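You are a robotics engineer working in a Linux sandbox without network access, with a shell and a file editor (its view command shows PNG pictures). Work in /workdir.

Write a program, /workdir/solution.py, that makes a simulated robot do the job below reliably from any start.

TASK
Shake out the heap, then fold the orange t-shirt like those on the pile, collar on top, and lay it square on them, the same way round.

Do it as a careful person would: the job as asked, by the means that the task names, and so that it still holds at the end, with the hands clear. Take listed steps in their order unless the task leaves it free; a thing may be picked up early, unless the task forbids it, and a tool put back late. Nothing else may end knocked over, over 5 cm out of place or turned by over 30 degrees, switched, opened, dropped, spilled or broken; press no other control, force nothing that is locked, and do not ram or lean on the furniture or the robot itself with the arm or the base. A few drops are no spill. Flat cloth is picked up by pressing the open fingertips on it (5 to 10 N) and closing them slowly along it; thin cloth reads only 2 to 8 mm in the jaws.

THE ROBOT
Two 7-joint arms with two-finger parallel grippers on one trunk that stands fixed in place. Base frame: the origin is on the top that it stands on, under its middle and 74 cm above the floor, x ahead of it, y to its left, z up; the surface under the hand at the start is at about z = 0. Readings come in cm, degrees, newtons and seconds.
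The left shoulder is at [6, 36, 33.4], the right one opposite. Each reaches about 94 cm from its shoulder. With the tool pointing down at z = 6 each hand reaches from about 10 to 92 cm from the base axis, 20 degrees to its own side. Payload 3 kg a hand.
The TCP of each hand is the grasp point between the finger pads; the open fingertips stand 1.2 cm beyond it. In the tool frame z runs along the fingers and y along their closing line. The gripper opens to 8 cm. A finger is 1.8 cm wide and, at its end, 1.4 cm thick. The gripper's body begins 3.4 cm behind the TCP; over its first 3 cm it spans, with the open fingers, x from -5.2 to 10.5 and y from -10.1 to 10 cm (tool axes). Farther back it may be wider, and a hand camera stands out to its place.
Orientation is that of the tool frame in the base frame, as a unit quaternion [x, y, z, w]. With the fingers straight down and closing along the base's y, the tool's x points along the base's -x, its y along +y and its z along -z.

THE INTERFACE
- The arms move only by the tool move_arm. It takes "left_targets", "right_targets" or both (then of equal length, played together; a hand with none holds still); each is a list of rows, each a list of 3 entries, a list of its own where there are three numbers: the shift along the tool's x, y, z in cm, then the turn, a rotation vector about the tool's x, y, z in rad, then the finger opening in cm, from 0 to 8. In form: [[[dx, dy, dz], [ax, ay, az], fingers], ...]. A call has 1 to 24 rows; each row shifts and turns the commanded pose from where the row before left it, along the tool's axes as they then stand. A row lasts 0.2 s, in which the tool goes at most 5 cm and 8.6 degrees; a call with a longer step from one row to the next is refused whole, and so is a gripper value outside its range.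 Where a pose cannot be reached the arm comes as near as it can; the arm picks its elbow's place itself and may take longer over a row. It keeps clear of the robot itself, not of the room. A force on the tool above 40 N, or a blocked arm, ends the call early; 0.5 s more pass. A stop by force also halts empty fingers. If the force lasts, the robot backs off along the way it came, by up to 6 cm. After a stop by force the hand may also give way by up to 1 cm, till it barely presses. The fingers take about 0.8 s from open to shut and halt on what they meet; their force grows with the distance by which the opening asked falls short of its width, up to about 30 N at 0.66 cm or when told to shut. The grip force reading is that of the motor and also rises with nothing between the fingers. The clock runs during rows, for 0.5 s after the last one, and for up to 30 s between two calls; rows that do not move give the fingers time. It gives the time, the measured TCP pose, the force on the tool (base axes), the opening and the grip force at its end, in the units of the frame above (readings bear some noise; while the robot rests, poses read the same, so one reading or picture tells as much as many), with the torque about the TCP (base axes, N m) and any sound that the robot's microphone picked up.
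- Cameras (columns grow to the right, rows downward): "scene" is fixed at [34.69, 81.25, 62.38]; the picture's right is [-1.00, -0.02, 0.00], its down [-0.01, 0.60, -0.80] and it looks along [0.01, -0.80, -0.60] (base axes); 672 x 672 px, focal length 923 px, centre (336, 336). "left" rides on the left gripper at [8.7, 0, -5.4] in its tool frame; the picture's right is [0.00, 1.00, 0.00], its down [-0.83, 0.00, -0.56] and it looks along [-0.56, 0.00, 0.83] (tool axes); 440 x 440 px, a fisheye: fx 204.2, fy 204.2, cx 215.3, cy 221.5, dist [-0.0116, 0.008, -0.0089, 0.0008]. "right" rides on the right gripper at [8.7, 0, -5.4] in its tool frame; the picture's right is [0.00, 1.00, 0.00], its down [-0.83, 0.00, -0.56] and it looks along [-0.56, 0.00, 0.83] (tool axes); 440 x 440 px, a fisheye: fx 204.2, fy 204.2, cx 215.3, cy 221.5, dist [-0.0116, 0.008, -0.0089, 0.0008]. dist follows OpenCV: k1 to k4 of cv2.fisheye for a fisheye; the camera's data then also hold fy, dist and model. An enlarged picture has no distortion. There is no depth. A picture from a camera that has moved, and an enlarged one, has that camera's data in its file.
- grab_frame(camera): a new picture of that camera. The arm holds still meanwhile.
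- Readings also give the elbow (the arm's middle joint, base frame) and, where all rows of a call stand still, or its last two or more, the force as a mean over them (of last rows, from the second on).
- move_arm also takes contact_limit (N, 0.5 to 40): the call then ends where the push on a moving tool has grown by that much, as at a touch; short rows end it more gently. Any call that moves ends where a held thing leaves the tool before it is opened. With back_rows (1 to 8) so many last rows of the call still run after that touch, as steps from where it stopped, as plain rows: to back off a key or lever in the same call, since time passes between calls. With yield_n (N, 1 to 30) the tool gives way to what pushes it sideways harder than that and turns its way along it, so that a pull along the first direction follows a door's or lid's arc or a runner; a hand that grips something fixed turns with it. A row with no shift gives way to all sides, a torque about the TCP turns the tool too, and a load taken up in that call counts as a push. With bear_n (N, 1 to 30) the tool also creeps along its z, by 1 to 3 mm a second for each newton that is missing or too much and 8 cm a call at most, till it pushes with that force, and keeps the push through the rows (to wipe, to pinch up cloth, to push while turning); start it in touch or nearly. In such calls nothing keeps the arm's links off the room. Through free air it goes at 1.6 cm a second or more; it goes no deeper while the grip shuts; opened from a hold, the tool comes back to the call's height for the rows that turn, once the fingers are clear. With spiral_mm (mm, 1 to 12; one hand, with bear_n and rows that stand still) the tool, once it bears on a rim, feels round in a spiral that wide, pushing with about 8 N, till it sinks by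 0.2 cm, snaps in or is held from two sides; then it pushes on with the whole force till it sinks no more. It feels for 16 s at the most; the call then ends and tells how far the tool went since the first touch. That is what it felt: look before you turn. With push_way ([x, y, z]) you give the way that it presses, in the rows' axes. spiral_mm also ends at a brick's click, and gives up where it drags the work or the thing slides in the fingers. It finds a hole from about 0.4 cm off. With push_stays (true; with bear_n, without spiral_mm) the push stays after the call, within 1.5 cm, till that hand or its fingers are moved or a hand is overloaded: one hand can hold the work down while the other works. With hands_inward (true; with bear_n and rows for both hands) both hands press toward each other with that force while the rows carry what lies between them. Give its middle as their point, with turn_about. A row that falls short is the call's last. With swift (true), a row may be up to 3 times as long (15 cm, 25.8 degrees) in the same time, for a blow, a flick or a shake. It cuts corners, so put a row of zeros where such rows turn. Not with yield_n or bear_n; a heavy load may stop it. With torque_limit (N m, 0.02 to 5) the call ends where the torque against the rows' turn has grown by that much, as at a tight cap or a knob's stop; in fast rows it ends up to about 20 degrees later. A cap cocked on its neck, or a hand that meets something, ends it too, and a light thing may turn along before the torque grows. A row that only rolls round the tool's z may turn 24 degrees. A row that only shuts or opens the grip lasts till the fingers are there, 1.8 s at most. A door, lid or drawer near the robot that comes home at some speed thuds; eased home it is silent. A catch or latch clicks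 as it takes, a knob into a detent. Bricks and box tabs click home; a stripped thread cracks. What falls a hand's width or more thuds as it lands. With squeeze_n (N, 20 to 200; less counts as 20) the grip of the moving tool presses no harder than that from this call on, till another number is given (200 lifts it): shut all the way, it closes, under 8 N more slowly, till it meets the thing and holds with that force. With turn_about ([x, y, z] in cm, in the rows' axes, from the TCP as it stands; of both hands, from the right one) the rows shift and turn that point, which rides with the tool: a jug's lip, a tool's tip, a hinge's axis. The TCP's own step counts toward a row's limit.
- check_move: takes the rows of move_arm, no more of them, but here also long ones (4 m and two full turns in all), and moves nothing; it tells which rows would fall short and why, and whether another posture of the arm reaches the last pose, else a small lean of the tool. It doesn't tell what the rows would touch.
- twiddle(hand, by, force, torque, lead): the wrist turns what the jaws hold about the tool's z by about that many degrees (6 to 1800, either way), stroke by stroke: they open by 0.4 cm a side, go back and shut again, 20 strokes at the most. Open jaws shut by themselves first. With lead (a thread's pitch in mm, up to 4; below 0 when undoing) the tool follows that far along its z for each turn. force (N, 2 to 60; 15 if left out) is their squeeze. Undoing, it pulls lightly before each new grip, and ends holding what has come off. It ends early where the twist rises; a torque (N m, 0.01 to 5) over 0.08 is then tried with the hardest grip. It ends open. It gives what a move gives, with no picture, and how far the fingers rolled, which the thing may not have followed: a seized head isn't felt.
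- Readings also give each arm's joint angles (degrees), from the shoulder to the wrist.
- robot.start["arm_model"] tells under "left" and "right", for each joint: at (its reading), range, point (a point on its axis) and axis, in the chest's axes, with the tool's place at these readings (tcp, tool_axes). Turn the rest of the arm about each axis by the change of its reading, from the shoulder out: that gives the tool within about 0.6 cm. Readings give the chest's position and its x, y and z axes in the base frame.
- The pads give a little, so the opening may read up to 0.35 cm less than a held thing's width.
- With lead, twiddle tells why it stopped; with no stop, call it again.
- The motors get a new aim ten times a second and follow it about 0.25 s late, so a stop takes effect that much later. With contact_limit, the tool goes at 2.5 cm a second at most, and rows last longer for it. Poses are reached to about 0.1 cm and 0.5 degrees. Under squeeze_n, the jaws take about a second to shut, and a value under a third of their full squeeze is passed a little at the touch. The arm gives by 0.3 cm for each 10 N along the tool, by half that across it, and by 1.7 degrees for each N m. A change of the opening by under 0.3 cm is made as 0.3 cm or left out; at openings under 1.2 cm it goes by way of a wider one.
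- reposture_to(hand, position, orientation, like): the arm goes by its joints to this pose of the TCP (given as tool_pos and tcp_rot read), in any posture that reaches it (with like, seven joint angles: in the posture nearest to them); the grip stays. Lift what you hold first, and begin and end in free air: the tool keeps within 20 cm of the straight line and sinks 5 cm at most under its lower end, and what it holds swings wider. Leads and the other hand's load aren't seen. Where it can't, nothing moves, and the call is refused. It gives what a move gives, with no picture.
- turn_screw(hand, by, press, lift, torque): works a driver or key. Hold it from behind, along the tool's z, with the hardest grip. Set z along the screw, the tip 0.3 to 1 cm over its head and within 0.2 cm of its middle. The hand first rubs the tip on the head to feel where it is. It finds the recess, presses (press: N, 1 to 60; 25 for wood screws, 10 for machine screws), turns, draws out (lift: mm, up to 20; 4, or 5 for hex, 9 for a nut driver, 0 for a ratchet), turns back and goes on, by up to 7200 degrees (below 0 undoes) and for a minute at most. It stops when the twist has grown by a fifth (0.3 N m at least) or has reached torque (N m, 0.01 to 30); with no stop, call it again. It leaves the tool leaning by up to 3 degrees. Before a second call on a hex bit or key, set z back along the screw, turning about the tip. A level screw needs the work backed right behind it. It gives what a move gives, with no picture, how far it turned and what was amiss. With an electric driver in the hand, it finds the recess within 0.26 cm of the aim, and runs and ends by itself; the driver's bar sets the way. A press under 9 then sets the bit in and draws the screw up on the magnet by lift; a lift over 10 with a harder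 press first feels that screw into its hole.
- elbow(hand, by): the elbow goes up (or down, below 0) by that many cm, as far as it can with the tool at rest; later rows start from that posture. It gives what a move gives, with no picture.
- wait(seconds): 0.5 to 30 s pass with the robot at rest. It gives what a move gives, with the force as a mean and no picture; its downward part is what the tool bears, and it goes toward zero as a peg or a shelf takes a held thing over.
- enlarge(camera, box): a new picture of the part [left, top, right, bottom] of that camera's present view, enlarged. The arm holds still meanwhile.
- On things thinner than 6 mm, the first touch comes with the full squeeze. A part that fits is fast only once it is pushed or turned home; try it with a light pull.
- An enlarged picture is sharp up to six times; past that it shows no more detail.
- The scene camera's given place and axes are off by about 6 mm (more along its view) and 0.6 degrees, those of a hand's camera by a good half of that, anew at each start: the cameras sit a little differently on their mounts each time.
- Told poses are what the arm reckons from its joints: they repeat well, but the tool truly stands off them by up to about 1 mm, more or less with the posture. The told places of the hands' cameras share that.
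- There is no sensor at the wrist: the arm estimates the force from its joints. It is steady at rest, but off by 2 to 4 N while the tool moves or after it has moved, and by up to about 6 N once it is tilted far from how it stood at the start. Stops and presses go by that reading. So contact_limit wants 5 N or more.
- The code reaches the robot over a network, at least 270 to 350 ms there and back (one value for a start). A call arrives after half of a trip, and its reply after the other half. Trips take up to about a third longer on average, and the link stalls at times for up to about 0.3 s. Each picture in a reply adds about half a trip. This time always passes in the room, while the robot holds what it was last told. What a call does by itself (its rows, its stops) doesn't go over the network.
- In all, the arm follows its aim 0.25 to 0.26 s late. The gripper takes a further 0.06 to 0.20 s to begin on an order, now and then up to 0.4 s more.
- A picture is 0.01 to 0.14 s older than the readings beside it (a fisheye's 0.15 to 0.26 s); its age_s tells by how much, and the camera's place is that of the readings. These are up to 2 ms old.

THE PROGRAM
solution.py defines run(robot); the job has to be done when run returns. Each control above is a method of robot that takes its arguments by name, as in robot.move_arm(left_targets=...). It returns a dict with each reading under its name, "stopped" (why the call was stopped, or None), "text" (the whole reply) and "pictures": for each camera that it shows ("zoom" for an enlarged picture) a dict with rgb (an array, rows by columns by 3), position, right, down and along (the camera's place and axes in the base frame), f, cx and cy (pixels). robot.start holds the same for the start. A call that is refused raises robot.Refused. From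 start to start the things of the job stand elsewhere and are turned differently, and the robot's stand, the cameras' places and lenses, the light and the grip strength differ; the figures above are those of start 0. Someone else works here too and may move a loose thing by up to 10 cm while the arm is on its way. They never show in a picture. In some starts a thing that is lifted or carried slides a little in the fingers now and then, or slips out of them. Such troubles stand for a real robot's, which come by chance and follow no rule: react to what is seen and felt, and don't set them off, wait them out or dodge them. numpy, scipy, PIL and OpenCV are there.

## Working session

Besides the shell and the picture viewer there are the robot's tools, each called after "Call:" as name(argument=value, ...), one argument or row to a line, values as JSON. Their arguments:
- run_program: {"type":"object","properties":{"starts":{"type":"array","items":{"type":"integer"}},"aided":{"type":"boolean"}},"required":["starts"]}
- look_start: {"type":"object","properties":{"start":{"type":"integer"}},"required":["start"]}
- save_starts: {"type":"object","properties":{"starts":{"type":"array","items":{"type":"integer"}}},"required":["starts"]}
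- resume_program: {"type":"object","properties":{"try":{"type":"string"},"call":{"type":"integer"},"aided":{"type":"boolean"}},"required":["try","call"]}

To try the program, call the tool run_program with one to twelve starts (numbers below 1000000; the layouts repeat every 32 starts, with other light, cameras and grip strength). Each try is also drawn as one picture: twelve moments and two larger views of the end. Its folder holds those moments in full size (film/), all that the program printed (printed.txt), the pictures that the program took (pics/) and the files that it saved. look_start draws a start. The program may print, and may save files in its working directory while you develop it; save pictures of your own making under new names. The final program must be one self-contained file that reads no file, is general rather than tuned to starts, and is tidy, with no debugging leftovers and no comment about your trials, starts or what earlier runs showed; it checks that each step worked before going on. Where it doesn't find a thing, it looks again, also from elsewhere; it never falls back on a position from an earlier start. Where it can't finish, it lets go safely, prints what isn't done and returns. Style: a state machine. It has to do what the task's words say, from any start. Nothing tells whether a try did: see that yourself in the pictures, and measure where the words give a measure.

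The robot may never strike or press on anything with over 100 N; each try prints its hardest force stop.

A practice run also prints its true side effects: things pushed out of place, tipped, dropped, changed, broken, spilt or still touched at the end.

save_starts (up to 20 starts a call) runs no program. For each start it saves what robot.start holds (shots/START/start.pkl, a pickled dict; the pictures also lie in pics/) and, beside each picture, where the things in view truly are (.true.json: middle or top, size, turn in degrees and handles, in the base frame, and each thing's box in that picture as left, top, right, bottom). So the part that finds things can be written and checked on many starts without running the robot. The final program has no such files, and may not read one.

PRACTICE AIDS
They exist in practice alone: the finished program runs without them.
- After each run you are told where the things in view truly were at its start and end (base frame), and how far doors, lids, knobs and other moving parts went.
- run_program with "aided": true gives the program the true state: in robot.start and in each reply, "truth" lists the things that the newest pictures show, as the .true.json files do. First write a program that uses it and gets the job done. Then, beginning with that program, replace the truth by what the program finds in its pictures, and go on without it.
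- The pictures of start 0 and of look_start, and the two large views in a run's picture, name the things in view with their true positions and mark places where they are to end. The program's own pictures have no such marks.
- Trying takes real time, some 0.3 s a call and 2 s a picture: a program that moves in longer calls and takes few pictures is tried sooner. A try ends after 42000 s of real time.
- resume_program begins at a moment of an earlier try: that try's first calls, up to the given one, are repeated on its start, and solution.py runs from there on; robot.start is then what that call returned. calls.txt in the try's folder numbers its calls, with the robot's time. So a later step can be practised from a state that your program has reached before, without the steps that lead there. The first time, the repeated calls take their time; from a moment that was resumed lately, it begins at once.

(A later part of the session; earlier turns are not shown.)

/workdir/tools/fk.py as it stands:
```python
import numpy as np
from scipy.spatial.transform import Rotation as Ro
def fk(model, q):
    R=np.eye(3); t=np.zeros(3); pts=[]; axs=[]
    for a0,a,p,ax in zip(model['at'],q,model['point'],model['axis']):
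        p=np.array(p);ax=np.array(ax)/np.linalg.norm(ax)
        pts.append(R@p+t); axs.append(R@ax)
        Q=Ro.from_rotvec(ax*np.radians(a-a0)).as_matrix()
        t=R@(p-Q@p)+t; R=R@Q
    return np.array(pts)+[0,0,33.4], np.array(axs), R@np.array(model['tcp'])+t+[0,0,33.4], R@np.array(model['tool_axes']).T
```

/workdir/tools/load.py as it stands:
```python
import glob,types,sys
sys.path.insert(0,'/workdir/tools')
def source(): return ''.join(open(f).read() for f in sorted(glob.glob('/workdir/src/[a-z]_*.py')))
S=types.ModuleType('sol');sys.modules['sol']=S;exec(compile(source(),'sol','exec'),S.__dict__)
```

View /workdir/viz/a.png

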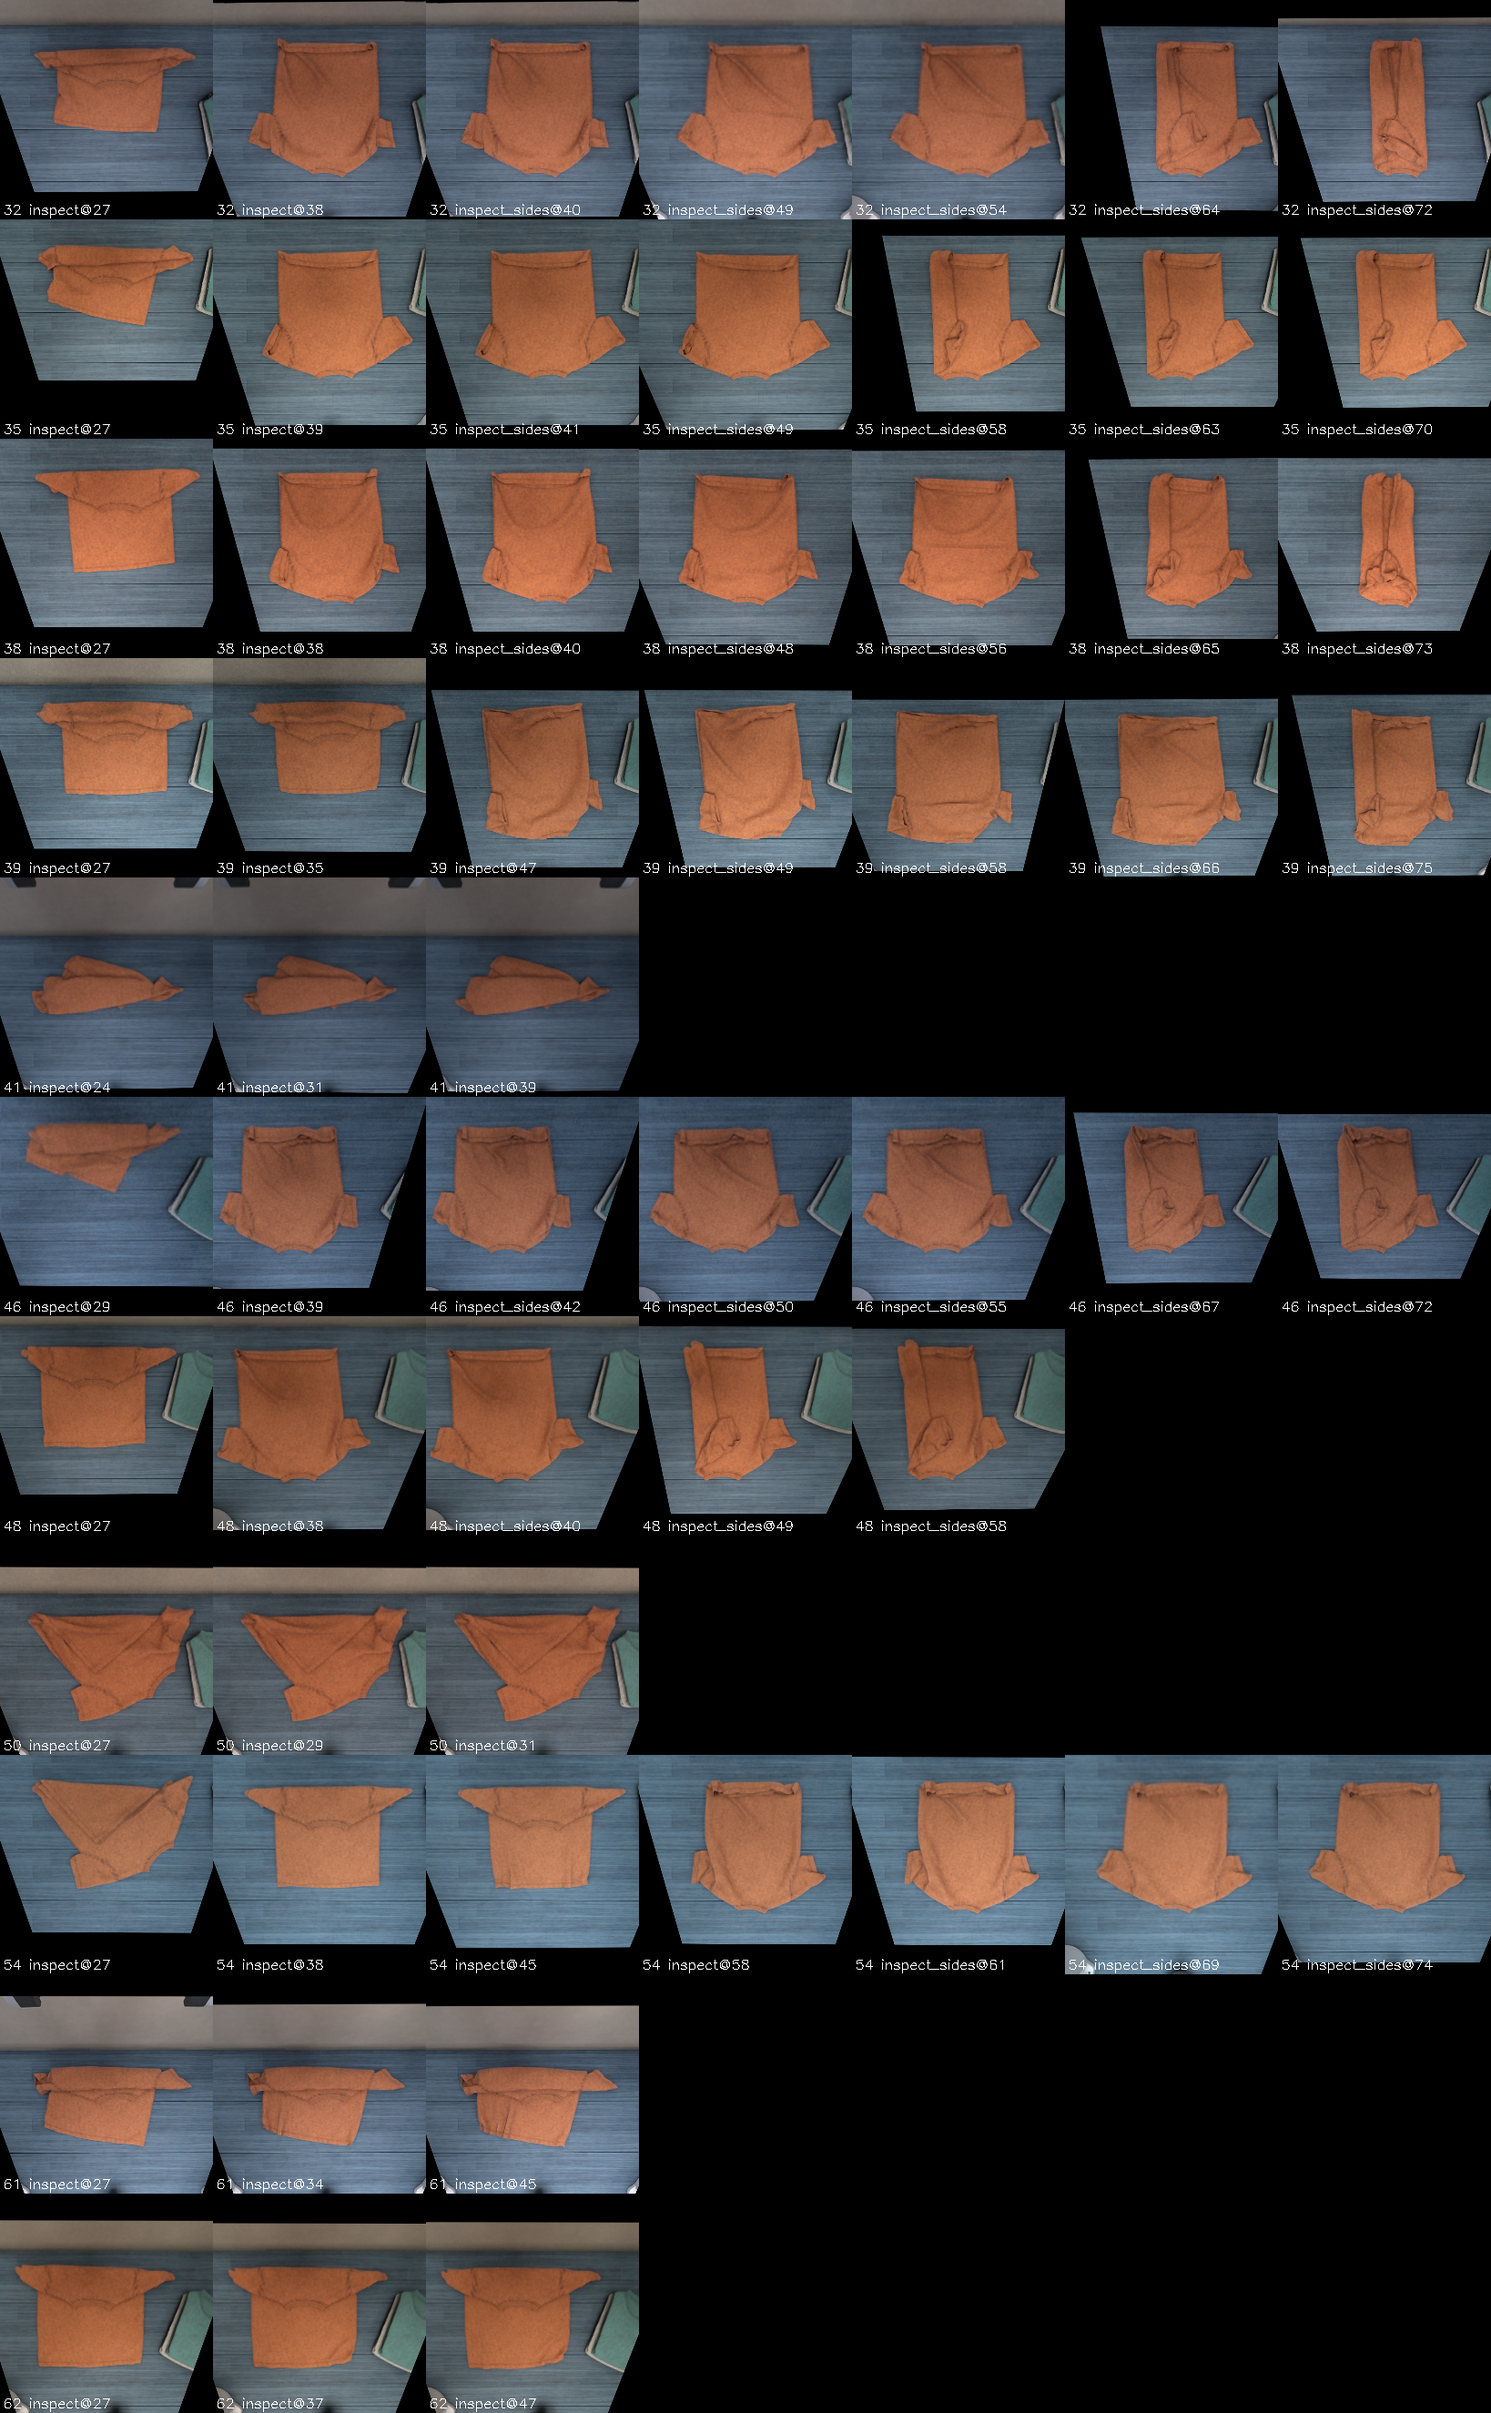

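```bash
cd /workdir; python3 - <<'E'
import cv2,numpy as np
fs=['329/film/04_86s','331/film/04_92s','334/film/04_88s','342/film/05_84s','323/film/04_82s','327/film/06_97s','350/film/05_101s','320/film/05_97s','349/film/05_119s']
ims=[]
for f in fs:
    im=cv2.imread('runs/023_start'+f+'.png'); print(im.shape); im=cv2.resize(im,(int(im.shape[1]*420/im.shape[0]),420)); cv2.putText(im,f,(5,20),0,.6,(0,255,255),2); ims.append(im)
cv2.imwrite('viz/a.png',np.vstack([np.hstack(ims[i:i+3]) for i in (0,3,6)]))
E
grep fold_across runs/023_start329/log.txt | cut -c1-200
```

```text
(400, 640, 3)
(400, 640, 3)
(400, 640, 3)
(400, 640, 3)
(400, 640, 3)
(400, 640, 3)
(400, 640, 3)
(400, 640, 3)
(400, 640, 3)
30 fold_across move_arm t=73.0 n=13 L(29.4,7.4,25.4) g5.8 F(0.4,-0.9,0.9) J(28,-25,21,154,16,53) R(28.6,-21.3,25.5) g5.8 F(0.2,1.0,-0.5) J(40,-37,-6,163,-6,68)  
31 fold_across move_arm t=76.2 n=12 L(21.0,14.7,12.9) g3.5 F(1.5,-0.3,-0.7) J(38,-11,18,164,5,52) R(21.3,-13.6,13.2) g3.5 F(-0.3,-0.6,-0.3) J(62,-12,-8,165,2,48)  
32 fold_across move_arm t=78.5 n=7 L(21.0,14.7,2.6) g3.5 F(-1.3,-0.5,-0.7) J(42,12,17,164,-71,34) R(21.4,-13.6,2.7) g3.5 F(0.8,0.7,0.8) J(61,12,-7,164,82,27)  
33 fold_across move_arm t=81.7 n=13 L(22.2,14.3,1.9) g0.35 F(-1.0,-1.3,0.3) J(41,15,16,162,-74,33) R(21.8,-12.5,1.8) g0.33 F(0.9,1.1,3.1) J(61,14,-6,162,84,26) stopped in row 13 (left hand): the force
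34 fold_across move_arm t=86.2 n=14 L(32.0,13.5,53.8) g0.33 F(0.4,-0.2,0.1) J(38,-37,2,123,1,94) R(32.0,-13.2,53.9) g0.33 F(-0.5,0.5,-0.3) J(50,-36,-6,122,-4,94)  
35 fold_across move_arm t=89.3 n=8 L(32.0,13.3,54.0) g0.33 F(0.1,-1.0,-0.3) J(38,-36,2,122,1,94) R(31.9,-13.5,54.0) g0.33 F(-1.1,0.4,-0.1) J(50,-37,-6,122,-4,94)  
36 fold_across move_arm t=92.0 n=9 L(14.8,13.4,45.0) g0.33 F(0.6,-0.9,0.7) J(45,-61,14,148,12,93) R(14.9,-13.4,45.0) g0.33 F(0.6,1.4,0.5) J(56,-60,7,148,7,92)  
37 fold_across move_arm t=95.4 n=13 L(46.2,13.3,11.7) g0.33 F(-1.3,-1.3,-1.4) J(28,9,2,145,-33,26) R(46.2,-13.5,11.7) g0.33 F(-0.8,0.5,-0.2) J(43,9,-13,146,-29,25)  
38 fold_across move_arm t=98.7 n=12 L(25.1,13.5,3.1) g0.33 F(0.9,-2.5,-1.1) J(34,12,13,162,-26,23) R(25.1,-13.3,3.2) g0.33 F(-0.7,0.6,1.0) J(47,11,2,162,-17,22)  
39 fold_across move_arm t=101.8 n=10 L(25.1,15.4,13.3) g3.02 F(0.2,-0.6,-2.9) J(34,-11,17,163,-2,49) R(25.2,-15.4,13.2) g2.98 F(-0.4,0.2,-0.9) J(38,-10,10,163,3,49)  
```

View /workdir/viz/a.png

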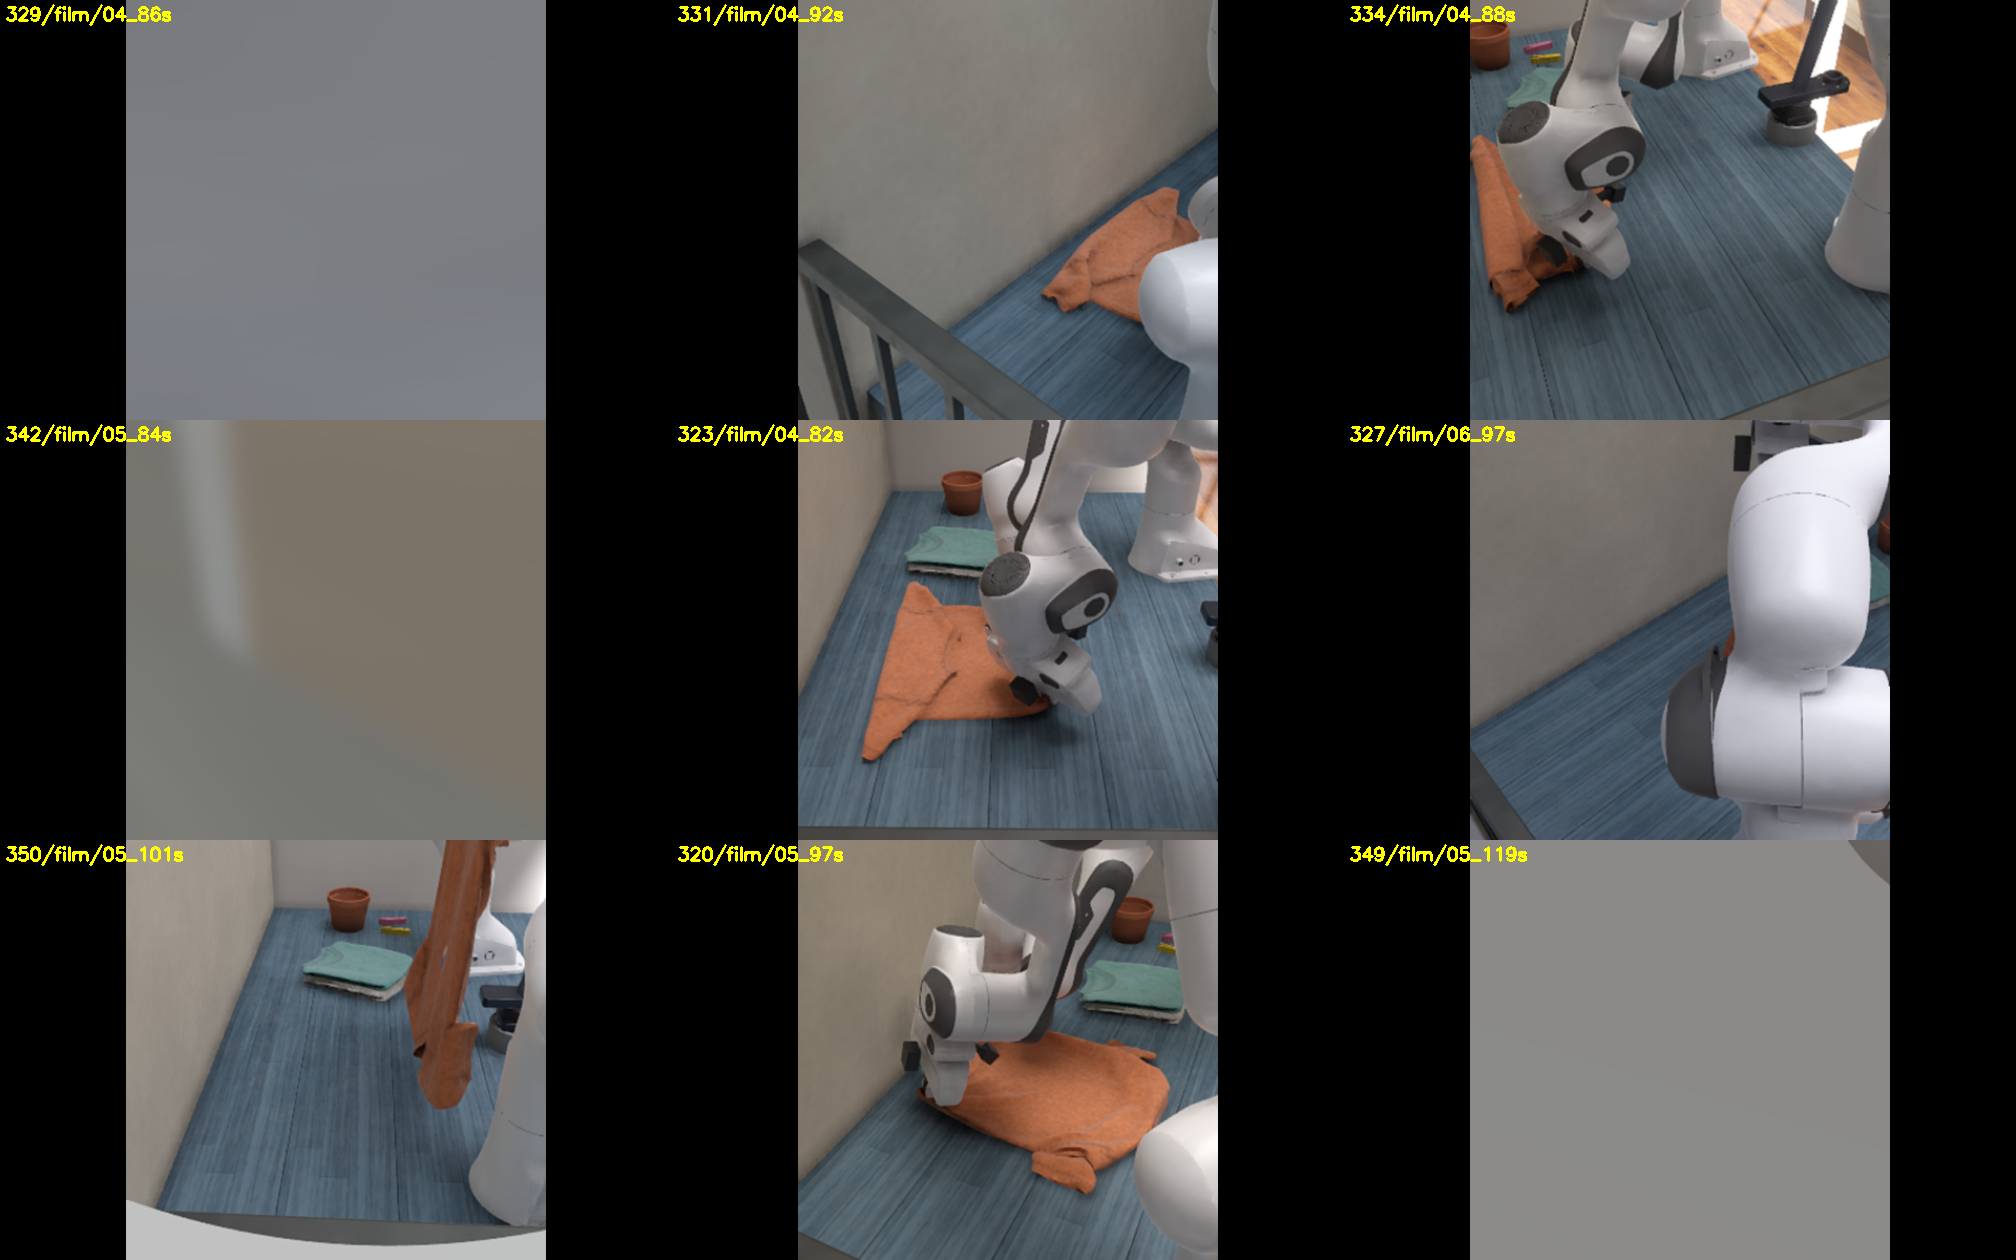

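```bash
cd /workdir; cat tools/x_var.py; for d in runs/023_*; do echo "$d $(head -1 $d/notes.txt) pinches: $(grep -c 'n=13 .*g0\.\|n=8 .*g0\.[0-9]* F.*g' $d/log.txt)"; grep -i "stopped\|blocked" $d/log.txt | sed -E 's/J\([^)]*\)//g' | cut -c1-260; grep TROUBLE $d/notes.txt | cut -c1-200; done
```

```text
_k = [320, 323, 327, 329, 330, 331, 334, 336, 338, 342, 349, 350].index(START)
PINCH_RISE = 0.0 if _k % 4 == 3 else 0.5
if _k % 3 == 1: CUFF_DOWN, CUFF_ASIDE = 16.3, 21.0
if _k in (2, 4, 9): SHORT_SLEEVE = 99
if _k % 2: WIPE = 0.0
say('variant', PINCH_RISE, CUFF_DOWN, SHORT_SLEEVE, WIPE)
runs/023_start320 variant 0.5 14.5 2.0 3.0 pinches: 11
22 shake_open move_arm t=53.5 n=8 L(40.5,22.7,2.0) g0.62 F(-0.8,-0.4,3.6)  R(37.5,-18.2,1.8) g0.5 F(-0.4,1.7,-0.4)  stopped in row 8 (right hand): the force on the tool passed its limit at 50 N (the readings are from after the stop); the commanded pose is now 
   TROUBLE a hand did not get to its place
   TROUBLE the pile is nowhere to be seen
   TROUBLE the pile is nowhere to be seen
   TROUBLE the pile is nowhere to be seen
   TROUBLE the pile is nowhere to be seen
runs/023_start323 variant 0.5 16.3 2.0 0.0 pinches: 16
runs/023_start327 variant 0.5 14.5 99 3.0 pinches: 15
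   TROUBLE a pinch came up empty
runs/023_start329 variant 0.0 14.5 2.0 0.0 pinches: 18
33 fold_across move_arm t=81.7 n=13 L(22.2,14.3,1.9) g0.35 F(-1.0,-1.3,0.3)  R(21.8,-12.5,1.8) g0.33 F(0.9,1.1,3.1)  stopped in row 13 (left hand): the force on the tool passed its limit at 57 N (the readings are from after the stop); the commanded pose is now
48 draw_sleeves move_arm t=120.7 n=14 L(29.9,15.9,2.7) g0.53 F(0.4,-4.0,0.4)  R(30.0,-16.9,2.6) g0.28 F(0.2,3.4,-0.3)  stopped in row 8 (right hand): the force on the tool changed by as much as was asked; the commanded pose now lies on the row's line, as far a
   TROUBLE a pinch came up empty
runs/023_start330 variant 0.5 16.3 99 3.0 pinches: 21
33 fold_across move_arm t=89.1 n=13 L(24.6,13.3,1.7) g0.97 F(0.8,-0.7,1.2)  R(24.8,-14.5,1.7) g0.89 F(2.2,-2.3,3.0)  stopped in row 11 (right hand): the force on the tool passed its limit at 49 N (the readings are from after the stop); the commanded pose is no
   TROUBLE a hand did not get to its place
runs/023_start331 variant 0.5 14.5 2.0 0.0 pinches: 19
49 draw_sleeves move_arm t=134.8 n=13 L(27.4,17.4,2.7) g0.53 F(0.5,-5.2,-0.7)  R(24.7,-21.9,2.5) g0.25 F(0.9,5.4,0.0)  stopped in row 13 (left hand): the force on the tool changed by as much as was asked; the commanded pose now lies on the row's line, as far a
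99 stack move_arm t=260.7 n=13 L(32.6,10.9,2.3) g0.83 F(-0.1,-1.1,0.8)  R(31.0,-1.7,2.9) g1.06 F(-0.4,0.2,0.8)  stopped in row 12 (left hand): the arm was blocked (forearm on the other arm); the commanded pose is now the measured one 
runs/023_start334 variant 0.5 14.5 2.0 3.0 pinches: 19
129 draw_sleeves move_arm t=366.0 n=20 L(39.9,26.6,2.7) g0.3 F(0.5,-3.4,-0.7)  R(41.5,-3.0,2.7) g0.23 F(2.0,3.8,-0.2)  stopped in row 8 (left hand): the force on the tool changed by as much as was asked; the commanded pose now lies on the row's line, as far al
runs/023_start336 variant 0.0 16.3 2.0 0.0 pinches: 17
31 fold_across move_arm t=89.6 n=13 L(32.6,16.3,1.8) g0.23 F(1.3,-0.5,2.9)  R(35.3,-9.8,1.7) g0.42 F(-0.1,1.6,1.3)  stopped in row 13 (left hand): the force on the tool passed its limit at 52 N (the readings are from after the stop); the commanded pose is now 
runs/023_start338 variant 0.5 14.5 2.0 3.0 pinches: 15
90 stack move_arm t=238.1 n=20 L(32.9,11.5,2.4) g0.78 F(0.5,0.0,1.6)  R(33.1,-0.2,2.6) g0.74 F(-0.3,-1.7,1.0)  stopped in row 1 (left hand): the arm was blocked (forearm on the other arm); the commanded pose is now the measured one 
102 stack move_arm t=263.9 n=20 L(32.1,11.8,3.8) g0.76 F(-0.3,0.1,0.6)  R(31.3,0.1,3.5) g0.64 F(0.3,-1.7,0.3)  stopped in row 2 (right hand): the arm was blocked; the commanded pose is now the measured one 
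   TROUBLE stopped in row 1 (left hand): the arm was blocked (forearm on the other arm); the commanded pose is now the measured one
   TROUBLE stopped in row 2 (right hand): the arm was blocked; the commanded pose is now the measured one
runs/023_start342 variant 0.5 14.5 99 0.0 pinches: 12
runs/023_start349 variant 0.5 16.3 2.0 3.0 pinches: 19
57 draw_sleeves move_arm t=156.2 n=16 L(28.7,14.7,2.6) g0.27 F(-0.3,-3.3,2.0)  R(27.7,-15.7,2.6) g0.31 F(0.0,2.2,1.0)  stopped in row 8 (left hand): the force on the tool changed by as much as was asked; the commanded pose now lies on the row's line, as far al
   TROUBLE a pinch came up empty
runs/023_start350 variant 0.0 14.5 2.0 0.0 pinches: 16
33 fold_across move_arm t=91.2 n=13 L(21.0,16.7,1.7) g0.32 F(1.5,0.5,3.7)  R(23.9,-8.8,1.7) g0.42 F(-0.2,-0.5,1.4)  stopped in row 13 (left hand): the force on the tool passed its limit at 54 N (the readings are from after the stop); the commanded pose is now 
48 draw_sleeves move_arm t=136.7 n=18 L(30.9,28.5,2.6) g0.28 F(-1.1,-5.3,-1.8)  R(28.1,-4.4,2.6) g0.36 F(0.2,5.4,-1.1)  stopped in row 10 (right hand): the force on the tool changed by as much as was asked; the commanded pose now lies on the row's line, as far
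120 hang move_arm t=320.9 n=5 L(41.0,-29.3,5.7) g3.0 F(1.2,0.0,3.7)  R(36.0,-54.6,38.2) g8.0 F(-0.5,0.1,-0.5)  stopped in row 4 (left hand): the force on the tool passed its limit at 49 N (the readings are from after the stop); the commanded pose is now the me
   TROUBLE stopped in row 4 (left hand): the force on the tool passed its limit at 49 N (the readings are from after the stop); the commanded pose is now the measured one
```

```bash
cd /workdir; cat tools/mock.py; cat tools/mockall.sh; cat tools/replan.py; cat tools/armlog.py | head -40
```

```text
from load import S;from data import *;from layouts import WALL
import numpy as np,cv2,sys,time
from scipy.spatial.transform import Rotation as Rot
np.set_printoptions(precision=1,suppress=True,linewidth=200)
D=survey()
LEFT={**{i:55 for i in range(32)},4:60,8:60,10:60,21:60,7:65,14:65,18:65,30:65,16:70}
HALF=[(0,.8),(3,.55),(5,0),(6,.7),(13.5,4.3),(23.5,10.5),(19.5,18.3),(15.6,17)]
def flat(L,l=None,r=None):
    side=lambda w:[(v,u) for u,v in HALF]+[(L,15.6)] if w is None else [(v,u) for u,v in HALF[:4]]+[(2.2,w),(L,w)]
    return np.array(side(l)+[(v,-u) for v,u in side(r)[::-1]])
PULL=True
class Mock:
    class Refused(Exception): pass
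    def __init__(m,s):
        m.start=start(s);m.s=s;m.r={k:v for k,v in m.start.items() if k not in('pictures','arm_model')};m.rows=0;m.calls=0;m.log=[]
        m.tc={h:S.PlanView(m.start['pictures'][h],0,(22,48,-10,50)).table_colour for h in S.HANDS}
        v=S.PlanView(D[s][1],4,(10,WALL[s]-1,LEFT[s]-132,0),m.tc['right']);m.pile=v.blobs(v.teal(),200)[0].outline
        v=S.PlanView(D[s][1],8,(10,WALL[s]-1,LEFT[s]-132,0),m.tc['right']);m.pot=v.blobs(v.orange(),50)[0].outline
        t=thing(D[s][0],'orange');t0=thing(D[0][3],'orange');v=S.PlanView(D[0][3],.6,(20,64,10,54),S.PlanView(start(0)['pictures']['left'],0,(22,48,-10,50)).table_colour)
        o=v.blobs(v.orange(),100)[0].outline-t0['centre'][:2];a=np.radians(S.bearing(np.subtract(t['neck'],t['centre']))-S.bearing(np.subtract(t0['neck'],t0['centre'])))
        m.shirt=o@np.array([[np.cos(a),np.sin(a)],[-np.sin(a),np.cos(a)]])+t['centre'][:2];m.z=.6;m.print=False
    def move_arm(m,left_targets=None,right_targets=None,**k):
        if m.job.trail: m.trail=list(m.job.trail)
        m.calls+=1;m.rows+=len(left_targets or right_targets);r=dict(m.r);f=3 if k.get('swift') else 1
        for h,rows in(('left',left_targets),('right',right_targets)):
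            if not rows: continue
            assert len(rows)<=24
            p=np.array(r[h+'_tool_pos']);R=Rot.from_quat(r[h+'_tcp_rot'])
            for d,a,g in rows:
                assert np.linalg.norm(d)<=5*f and np.degrees(np.linalg.norm(a))<=8.6*f and 0<=g<=8,(d,a,g)
                p=p+R.apply(d);R=R*Rot.from_rotvec(a)
                if g>.35 and r[h+'_finger_gap']<.35: m.rel[h]=p.copy();m.log.append((m.job.state,'rel',h,p,R))
                r[h+'_finger_gap']=max(g,.3)
            if 'bear_n' in k: m.log.append((m.job.state,'pin',h,p,R))
            r[h+'_tool_pos']=p.tolist();r[h+'_tcp_rot']=R.as_quat().tolist();r[h+'_elbow']=[0,0,99]
        r['stopped']=None;m.r=r
        if m.rel: m.script();m.rel={}
        return r
    rel={}
    def script(m):
        st=m.job.state;c=np.mean(list(m.rel.values()),0)[:2]
        if st=='hang': m.shirt=c+np.array([(0,-2),(6,15),(6,32),(0,44),(-4,36),(-7,20)])
        if st=='shake_open':
            x=m.trail[-3]['left'].place[0]+2.5;L=min(31,c[0]+4-x);m.shirt=np.array([x+L,c[1]])+np.array([(0,23),(3,22),(7,15.6),(L,15.6),(L,-15.6),(7,-15.6),(3,-22),(0,-23)])*[-1,1]
        if st=='fold_across':
            x=m.trail[3]['left'].place[0];m.L=22.5;m.o=np.array([x+2.5,c[1]]);m.shirt=m.o+flat(m.L)*[1,1];m.print=False;m.w={}
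            if PULL: m.shirt[:,1]=np.clip(m.shirt[:,1],c[1]-19.,c[1]+19.)
        if st=='draw_sleeves': m.shirt=m.o+flat(m.L)
        if st=='fold_side': m.w[m.job.side]=8.7;m.shirt=m.o+flat(m.L,m.w.get('left'),m.w.get('right'))
        if st=='stack': m.shirt=m.pile;m.z=5.7;m.print=True
    def elbow(m,**k): return m.r
    def reposture_to(m,**k): return m.r
    def wait(m,**k): return m.r
    def render(m,h):
        cam=m.job.arms.camera(h);u,v=np.meshgrid(np.arange(440.),np.arange(440.));x=(u-cam['cx'])/cam['f'];y=(v-cam['cy'])/cam['fy'];d=np.hypot(x,y)+1e-9;th=d*(1+.0116*d*d)
        ray=(np.sin(th)*x/d)[...,None]*cam['right']+(np.sin(th)*y/d)[...,None]*cam['down']+np.cos(th)[...,None]*cam['along']
        hit=lambda z:cam['position'][:2]+ray[...,:2]*((z-cam['position'][2])/np.minimum(ray[...,2],-1e-3))[...,None]
        P=hit(0);im=np.ones((440,440,3));im[(P[...,0]>WALL[m.s])|(P[...,1]>LEFT[m.s])|(P[...,1]<LEFT[m.s]-133)]=(1.52,1.23,1)
        for poly,z,c in((m.pile,4,(1.1,1.33,1.15)),(m.pot,8,(1.3,.65,.4)),(m.shirt,m.z,(1.9,.95,.55))):
            T=cv2.fillPoly(np.zeros((1000,2000),'u1'),[((poly+[0,100])[:,::-1]*10).round().astype('i4')],1);Q=hit(z)
            im[cv2.remap(T,((Q[...,1]+100)*10).astype('f4'),(Q[...,0]*10).astype('f4'),0)>0]=c
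        if m.print: im[np.linalg.norm(hit(0)-m.shirt.mean(0),axis=-1)<2]=(2,1.8,.5)
        return dict(cam,rgb=np.clip(im*m.tc[h],0,255).astype('u1'))
    def grab_frame(m,camera): m.calls+=1;return {'pictures':{camera:m.render(camera)}}
    def enlarge(m,camera,box): m.calls+=1;return {'pictures':{'zoom':m.render(camera)}}
def go(s,verbose=False):
    m=Mock(s);t=time.process_time();m.job=job=S.Job(m);trail=[]
    for n in ('survey', 'inspect', 'hang', 'shake_open', 'fold_across', 'inspect_sides', 'draw_sleeves', 'fold_side', 'inspect_packet', 'stack', 'check', 'recover', 'give_up'):
        if not hasattr(job,n): continue
        def w(n=n,f=getattr(job,n)):
            job.state=n;trail.append(n[:6])
            if n=='recover' or len(trail)>26: raise KeyError
            return f()
        setattr(job,n,w)
    try: job.run()
    except KeyError: pass
    print(s,'wall',WALL[s],trail[-2:],len(trail),'top %.0f,%.0f L %.0f'%(*getattr(m,'o',(0,0)),getattr(m,'L',0)),'rows',m.rows,'calls',m.calls,'cpu %.0f'%(time.process_time()-t),'|',*['%s.%s.%s(%d,%d)'%(st[-4:],k,h[0],*l) for st,k,h,p,R in m.log for z in[-R.as_matrix()[:,2]] for l in[np.round(S.unit(z[:2])*np.degrees(np.arccos(min(z[2],1))))] if np.linalg.norm(l)>22])
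    if verbose:
        for st,k,h,p,R in m.log: M=R.as_matrix();print('   ',st,k,h,p,'cam dir',M[:2,0],'lean',S.unit(-M[:2,2])*np.degrees(np.arccos(min(-M[2,2],1))))
if __name__=='__main__':
    ss=[int(a) for a in sys.argv[1:]] or range(32)
    for s in ss: go(s,len(ss)==1)
cd /workdir/tools; (OMP_NUM_THREADS=1 python3 mock.py $(seq 0 15) > /tmp/m1.txt 2>&1 &  OMP_NUM_THREADS=1 python3 mock.py $(seq 16 31) > /tmp/m2.txt 2>&1; wait); cat /tmp/m1.txt /tmp/m2.txt | grep -v "^The shirt lies" | cut -c1-${1:-330}
# replan.py RUNDIR CALL : run one state offline from a saved state with a kinematic stand-in robot; print the poses
import sys,pickle,numpy as np
sys.path.insert(0,'/workdir/tools')
from load import S
from scipy.spatial.transform import Rotation as Rot
np.set_printoptions(precision=1,suppress=True,linewidth=200)
def thaw(v):
    if isinstance(v, dict): return {k: thaw(x) for k, x in v.items()}
    if isinstance(v, list): return [thaw(x) for x in v]
    if isinstance(v, tuple) and len(v) == 3 and isinstance(v[0], str) and v[0] == 'obj':
        o = object.__new__(getattr(S,v[1])); o.__dict__.update(thaw(v[2])); return o
    return v
class Bot:
    class Refused(Exception): pass
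    def __init__(m,start,r): m.start=start;m.r=dict(r);m.show=True
    def move_arm(m,left_targets=None,right_targets=None,**k):
        r=dict(m.r);out=[]
        for h,rows in(('left',left_targets),('right',right_targets)):
            if not rows: continue
            p=np.array(r[h+'_tool_pos']);R=Rot.from_quat(r[h+'_tcp_rot'])
            for d,a,g in rows: p=p+R.apply(d);R=R*Rot.from_rotvec(a);r[h+'_finger_gap']=max(g,.3)
            r[h+'_tool_pos']=p.tolist();r[h+'_tcp_rot']=R.as_quat().tolist();r[h+'_elbow']=[0,0,99];M=R.as_matrix()
            out.append(f"{h[0]} {p} cam {S.bearing(M[:2,0]):.0f} lean {S.unit(-M[:2,2])*np.degrees(np.arccos(min(-M[2,2],1)))} g {g:.1f} n {len(rows)}")
        if m.show: print('  ',' | '.join(out),k or '')
        r['stopped']=None;m.r=r;return r
    def elbow(m,**k): return m.r
    def reposture_to(m,**k): return m.r
def job_at(run,call):
    d=pickle.load(open(f'/workdir/runs/{run}/state{call}.pkl','rb'));r=d.pop('readings');job=S.Job(Bot(d.pop('start'),r));st=d.pop('state')
    job.arms.readings=r;job.arms.aims=thaw(d.pop('aims'));job.room.__dict__.update(thaw(d.pop('room')));job.__dict__.update(thaw(d));return job,st
if __name__=='__main__':
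    job,st=job_at(sys.argv[1],sys.argv[2]);print(st);print(getattr(job,sys.argv[3] if len(sys.argv)>3 else st)())
import re,glob,pickle,numpy as np,sys
sys.path.insert(0,'/workdir/tools')
from fk import fk
np.set_printoptions(precision=1,suppress=True,linewidth=220)
M=pickle.load(open('/workdir/shots/0/start.pkl','rb'))['arm_model']
def seg(a,b,c,d):
    s=np.linspace(0,1,25)[:,None];P=a+s*(b-a);Q=c+s*(d-c);D=np.linalg.norm(P[:,None]-Q[None],axis=2);i,j=np.unravel_index(D.argmin(),D.shape);return D.min(),i/24,j/24
def chain(h,q):
    q=list(q)+[0]*(7-len(q));p,a,t,R=fk(M[h],q);w7=t-20.7*R[:,2]
    return np.array([p[0],p[3],p[4],w7,t])
def swivel(h,c):
    S,E,W=c[:3];ax=(W-S)/np.linalg.norm(W-S);sp=E-S-ax*((E-S)@ax);up=np.array([0,0,1.])-ax*ax[2];up/=np.linalg.norm(up);l=np.cross(up,ax)
    return np.degrees(np.arctan2(sp@l,sp@up))*(1 if h=='left' else -1)   # >0 outward
def read(run):
    for d in sorted(glob.glob(f'/workdir/runs/{run}_start*')):
        try: L=open(d+'/log.txt').read().split('\n')
        except: continue
        for l in L:
            J=re.findall(r'J\(([^)]*)\)',l)
            if len(J)==2 and 'L(' in l: yield d.split('start')[1],l,{h:[float(x) for x in j.split(',')] for h,j in zip(('left','right'),J)}
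N='UFWH'
if __name__=='__main__':
    best={}
    for st,l,J in read(sys.argv[1]):
        c={h:chain(h,J[h]) for h in J}
        D={N[i]+N[j]:seg(*c['left'][i:i+2],*c['right'][j:j+2]) for i in range(4) for j in range(4)}
        bad='meet' in l or 'blocked' in l
        if bad: print(st,l.split()[0],l.split()[1],'sw %.0f %.0f'%(swivel('left',c['left']),swivel('right',c['right'])),c['left'][-1],c['right'][-1],' '.join('%s %.1f(%.1f,%.1f)'%(k,*v) for k,v in sorted(D.items(),key=lambda kv:kv[1][0])[:4]),'|',re.findall(r"(left|right) hand|short by ([\d.]+)|(blocked[^;]*)",l)[:2])
        else:
            for k,v in D.items(): best.setdefault(''.join(sorted(k)),[]).append((round(v[0],1),st,l.split()[0]))
    for k in best: print(k,sorted(best[k])[:5])
```

```bash
cd /workdir; for s in 320 330 323 342 349; do echo == $s; grep " stack " runs/023_start$s/log.txt | head -8 | sed -E 's/F\([^)]*\)//g' | cut -c1-330; done; python3 tools/replan.py 023_start320 $(grep "== stack" runs/023_start320/notes.txt | head -1 | cut -d' ' -f4);  python3 tools/replan.py 023_start330 $(grep "== stack" runs/023_start330/notes.txt | head -1 | cut -d' ' -f4)
```

```text
== 320
74 stack move_arm t=196.1 n=17 L(42.0,3.6,12.9) g5.9  J(23,12,15,138,31,38) R(40.9,-9.6,13.1) g5.95  J(45,5,-11,148,46,33)  
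75 stack move_arm t=198.0 n=5 L(41.9,3.7,3.8) g5.9  J(22,26,16,135,34,26) R(41.0,-9.6,4.0) g5.95  J(40,22,-10,140,72,40)  
76 stack move_arm t=201.9 n=13 L(38.7,3.4,2.2) g0.75  J(22,27,20,139,36,21) R(37.7,-8.3,2.6) g0.88  J(42,23,-6,143,79,36)  
77 stack move_arm t=206.5 n=18 L(48.5,-26.3,32.0) g0.68  J(31,33,29,84,-5,51) R(51.3,-39.5,32.1) g0.85  J(28,-13,-37,131,12,68)  
78 stack move_arm t=210.5 n=15 L(25.6,-31.2,8.1) g0.7  J(56,43,18,103,-17,22) R(27.6,-44.1,7.5) g0.85  J(24,4,-52,164,26,50)  [('left hand out of reach, approached as far as the arm can', "row 15 (row 15: the arm would meet the robot's body; short by 0.8 cm and 0.0 degrees)")]
79 stack move_arm t=212.2 n=9 L(25.4,-31.2,7.9) g1.2  J(55,43,19,102,-16,23) R(27.6,-44.2,7.4) g1.25  J(22,8,-51,161,30,56)  [('left hand out of reach, approached as far as the arm can', "row 1 (row 1: the arm would meet the robot's body; short by 0.8 cm and 5.0 degrees)")]
== 330
91 stack move_arm t=229.6 n=17 L(38.9,5.8,13.0) g6.0  J(20,6,20,148,44,29) R(40.3,-7.4,13.0) g6.01  J(6,10,24,144,58,44)  
92 stack move_arm t=231.5 n=5 L(38.8,5.9,3.9) g6.0  J(22,22,17,142,39,24) R(40.4,-7.5,3.8) g6.01  J(5,27,23,139,67,38)  
93 stack move_arm t=234.9 n=13 L(35.7,5.0,2.3) g0.75  J(23,24,21,144,43,19) R(37.2,-6.8,3.2) g0.63  J(5,27,26,142,73,35)  
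94 stack move_arm t=240.2 n=19 L(46.1,-24.9,32.2) g0.73  J(26,27,35,94,-11,44) R(50.7,-37.3,32.5) g0.55  J(-14,-23,6,149,43,46)  
95 stack move_arm t=244.3 n=16 L(25.1,-32.5,9.1) g0.73  J(45,48,31,98,-19,30) R(29.2,-45.2,8.4) g0.54  J(-26,0,-2,162,17,48)  [('left hand out of reach, approached as far as the arm can', "row 15 (row 15: the arm would meet the robot's body; short by 0.8 cm and 2.0 degrees)")]
== 323
74 stack move_arm t=181.8 n=17 L(45.9,3.5,13.0) g5.98  J(18,17,16,131,26,41) R(45.0,-10.0,13.0) g5.98  J(37,9,-7,141,43,36)  
75 stack move_arm t=184.4 n=5 L(46.0,3.3,3.7) g5.98  J(19,30,17,129,26,29) R(45.0,-10.1,4.0) g5.98  J(32,25,-4,135,65,40)  
76 stack move_arm t=187.8 n=13 L(42.8,3.0,2.3) g0.76  J(19,30,19,133,29,24) R(42.0,-8.5,2.5) g0.76  J(32,26,-1,137,71,36)  
77 stack move_arm t=192.9 n=20 L(61.5,-32.2,30.3) g0.68  J(36,50,21,66,-6,22) R(59.0,-45.0,30.7) g0.68  J(15,0,-31,123,24,60)  
78 stack move_arm t=196.6 n=14 L(47.0,-29.0,7.7) g0.72  J(41,53,20,85,-7,27) R(44.2,-42.2,7.5) g0.72  J(16,11,-27,151,50,33)  
79 stack move_arm t=200.4 n=9 L(46.8,-26.9,17.2) g3.49  J(37,41,22,92,-3,34) R(44.1,-44.1,17.2) g3.53  J(14,-8,-32,153,22,42)  
== 342
65 stack move_arm t=177.6 n=17 L(46.5,6.1,13.0) g5.98  J(17,15,15,132,26,41) R(46.0,-7.2,13.0) g6.01  J(35,13,-5,134,40,43)  
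66 stack move_arm t=179.5 n=5 L(46.6,6.1,3.8) g5.98  J(17,29,15,130,26,30) R(46.0,-7.3,4.0) g6.01  J(30,27,-0,132,64,38)  
67 stack move_arm t=182.9 n=13 L(43.4,5.7,2.2) g0.64  J(17,29,18,134,29,25) R(42.7,-5.9,2.4) g0.7  J(31,28,3,134,70,34)  
68 stack move_arm t=188.8 n=22 L(64.3,-31.6,31.3) g0.53  J(39,51,14,65,-14,15) R(66.5,-44.7,31.1) g0.68  J(11,6,-23,121,42,41)  
69 stack move_arm t=192.7 n=15 L(46.6,-34.4,7.5) g0.53  J(46,60,18,75,-11,23) R(48.9,-47.4,7.5) g0.68  J(25,29,-36,127,7,57)  
70 stack move_arm t=200.8 n=9 L(46.6,-32.1,17.3) g3.52  J(42,46,21,85,-9,28) R(48.5,-49.6,17.2) g3.52  J(27,20,-41,122,-1,76)  
74 stack move_arm t=214.7 n=17 L(42.7,-36.9,13.0) g6.01  J(49,56,19,72,-16,34) R(46.0,-49.9,13.1) g6.01  J(23,10,-48,143,40,50)  
75 stack move_arm t=217.2 n=4 L(42.8,-36.8,7.4) g6.01  J(54,60,13,72,-20,28) R(45.8,-49.8,7.3) g6.01  J(18,21,-41,140,53,49)  
== 349
114 stack move_arm t=289.4 n=17 L(33.0,3.1,12.9) g5.89  J(31,3,16,150,50,32) R(35.4,-10.1,13.1) g5.89  J(-92,0,125,155,61,39)  
115 stack move_arm t=291.3 n=5 L(33.0,3.1,3.7) g5.89  J(38,21,10,144,27,24) R(35.5,-10.1,3.6) g5.89  J(-102,-29,134,146,88,60)  
116 stack move_arm t=294.8 n=13 L(30.0,2.5,2.3) g0.86  J(39,22,14,146,29,20) R(32.1,-9.3,2.5) g0.27  J(-99,-29,136,149,93,58)  
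117 stack move_arm t=300.1 n=21 L(41.6,-37.1,31.7) g0.74  J(56,37,14,78,-42,41) R(40.0,-50.3,31.5) g0.23  J(-157,56,122,157,-18,53)  
118 stack move_arm t=304.1 n=15 L(26.7,-35.0,7.5) g0.74  J(52,51,24,91,-28,29) R(24.7,-48.0,7.4) g0.23  J(-134,31,77,163,-24,52)  
119 stack move_arm t=312.1 n=9 L(26.4,-33.0,17.2) g3.55  J(46,39,31,98,-23,36) R(24.7,-50.4,17.4) g3.55  J(-159,38,104,158,-16,75)  
stack
   l [41.9  3.7 13. ] cam 88 lean [15. 15.] g 6.0 n 17 | r [40.9 -9.6 13. ] cam -96 lean [ 10. -20.] g 6.0 n 17 
   l [41.9  3.7  3.7] cam 88 lean [15. 15.] g 6.0 n 5 | r [40.9 -9.6  4. ] cam -99 lean [ 15. -30.] g 6.0 n 5 
   l [39.3  3.9  4.2] cam 88 lean [15. 15.] g 0.0 n 13 | r [38.3 -9.5  4.5] cam -99 lean [ 15. -30.] g 0.0 n 13 {'bear_n': 9.0}
   l [ 48.5 -26.2  32.2] cam 102 lean [-0. 20.] g 0.0 n 18 | r [ 51.2 -39.3  32.2] cam -78 lean [  5. -20.] g 0.0 n 18 
   l [ 24.8 -31.1   7.4] cam 102 lean [ 0. 15.] g 0.0 n 15 | r [ 27.5 -44.2   7.4] cam -83 lean [ 20. -30.] g 0.0 n 15 
   l [ 24.8 -29.1  17.4] cam 103 lean [ 5. 15.] g 3.5 n 9 | r [ 27.5 -46.2  17.4] cam -85 lean [ 25. -30.] g 3.5 n 9 
check
stack
   l [38.8  5.8 13. ] cam 99 lean [10. 20.] g 6.0 n 17 | r [40.3 -7.5 13. ] cam 90 lean [ 20. -35.] g 6.0 n 17 
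   l [38.8  5.8  3.9] cam 99 lean [15. 15.] g 6.0 n 5 | r [40.3 -7.5  3.8] cam 89 lean [ 20. -40.] g 6.0 n 5 
   l [36.2  5.5  4.4] cam 99 lean [15. 15.] g 0.0 n 13 | r [37.7 -7.8  4.3] cam 89 lean [ 20. -40.] g 0.0 n 13 {'bear_n': 9.0}
   l [ 46.1 -24.8  32.3] cam 110 lean [-5. 20.] g 0.0 n 19 | r [ 50.7 -37.4  32.3] cam 114 lean [-20. -25.] g 0.0 n 19 
   l [ 23.3 -33.1   7.4] cam 113 lean [15. 20.] g 0.0 n 16 | r [ 27.9 -45.7   7.4] cam 107 lean [ 20. -25.] g 0.0 n 16 
   l [ 23.3 -31.1  17.4] cam 113 lean [20. 20.] g 3.5 n 9 | r [ 27.9 -47.7  17.4] cam 105 lean [ 25. -25.] g 3.5 n 9 
check
```

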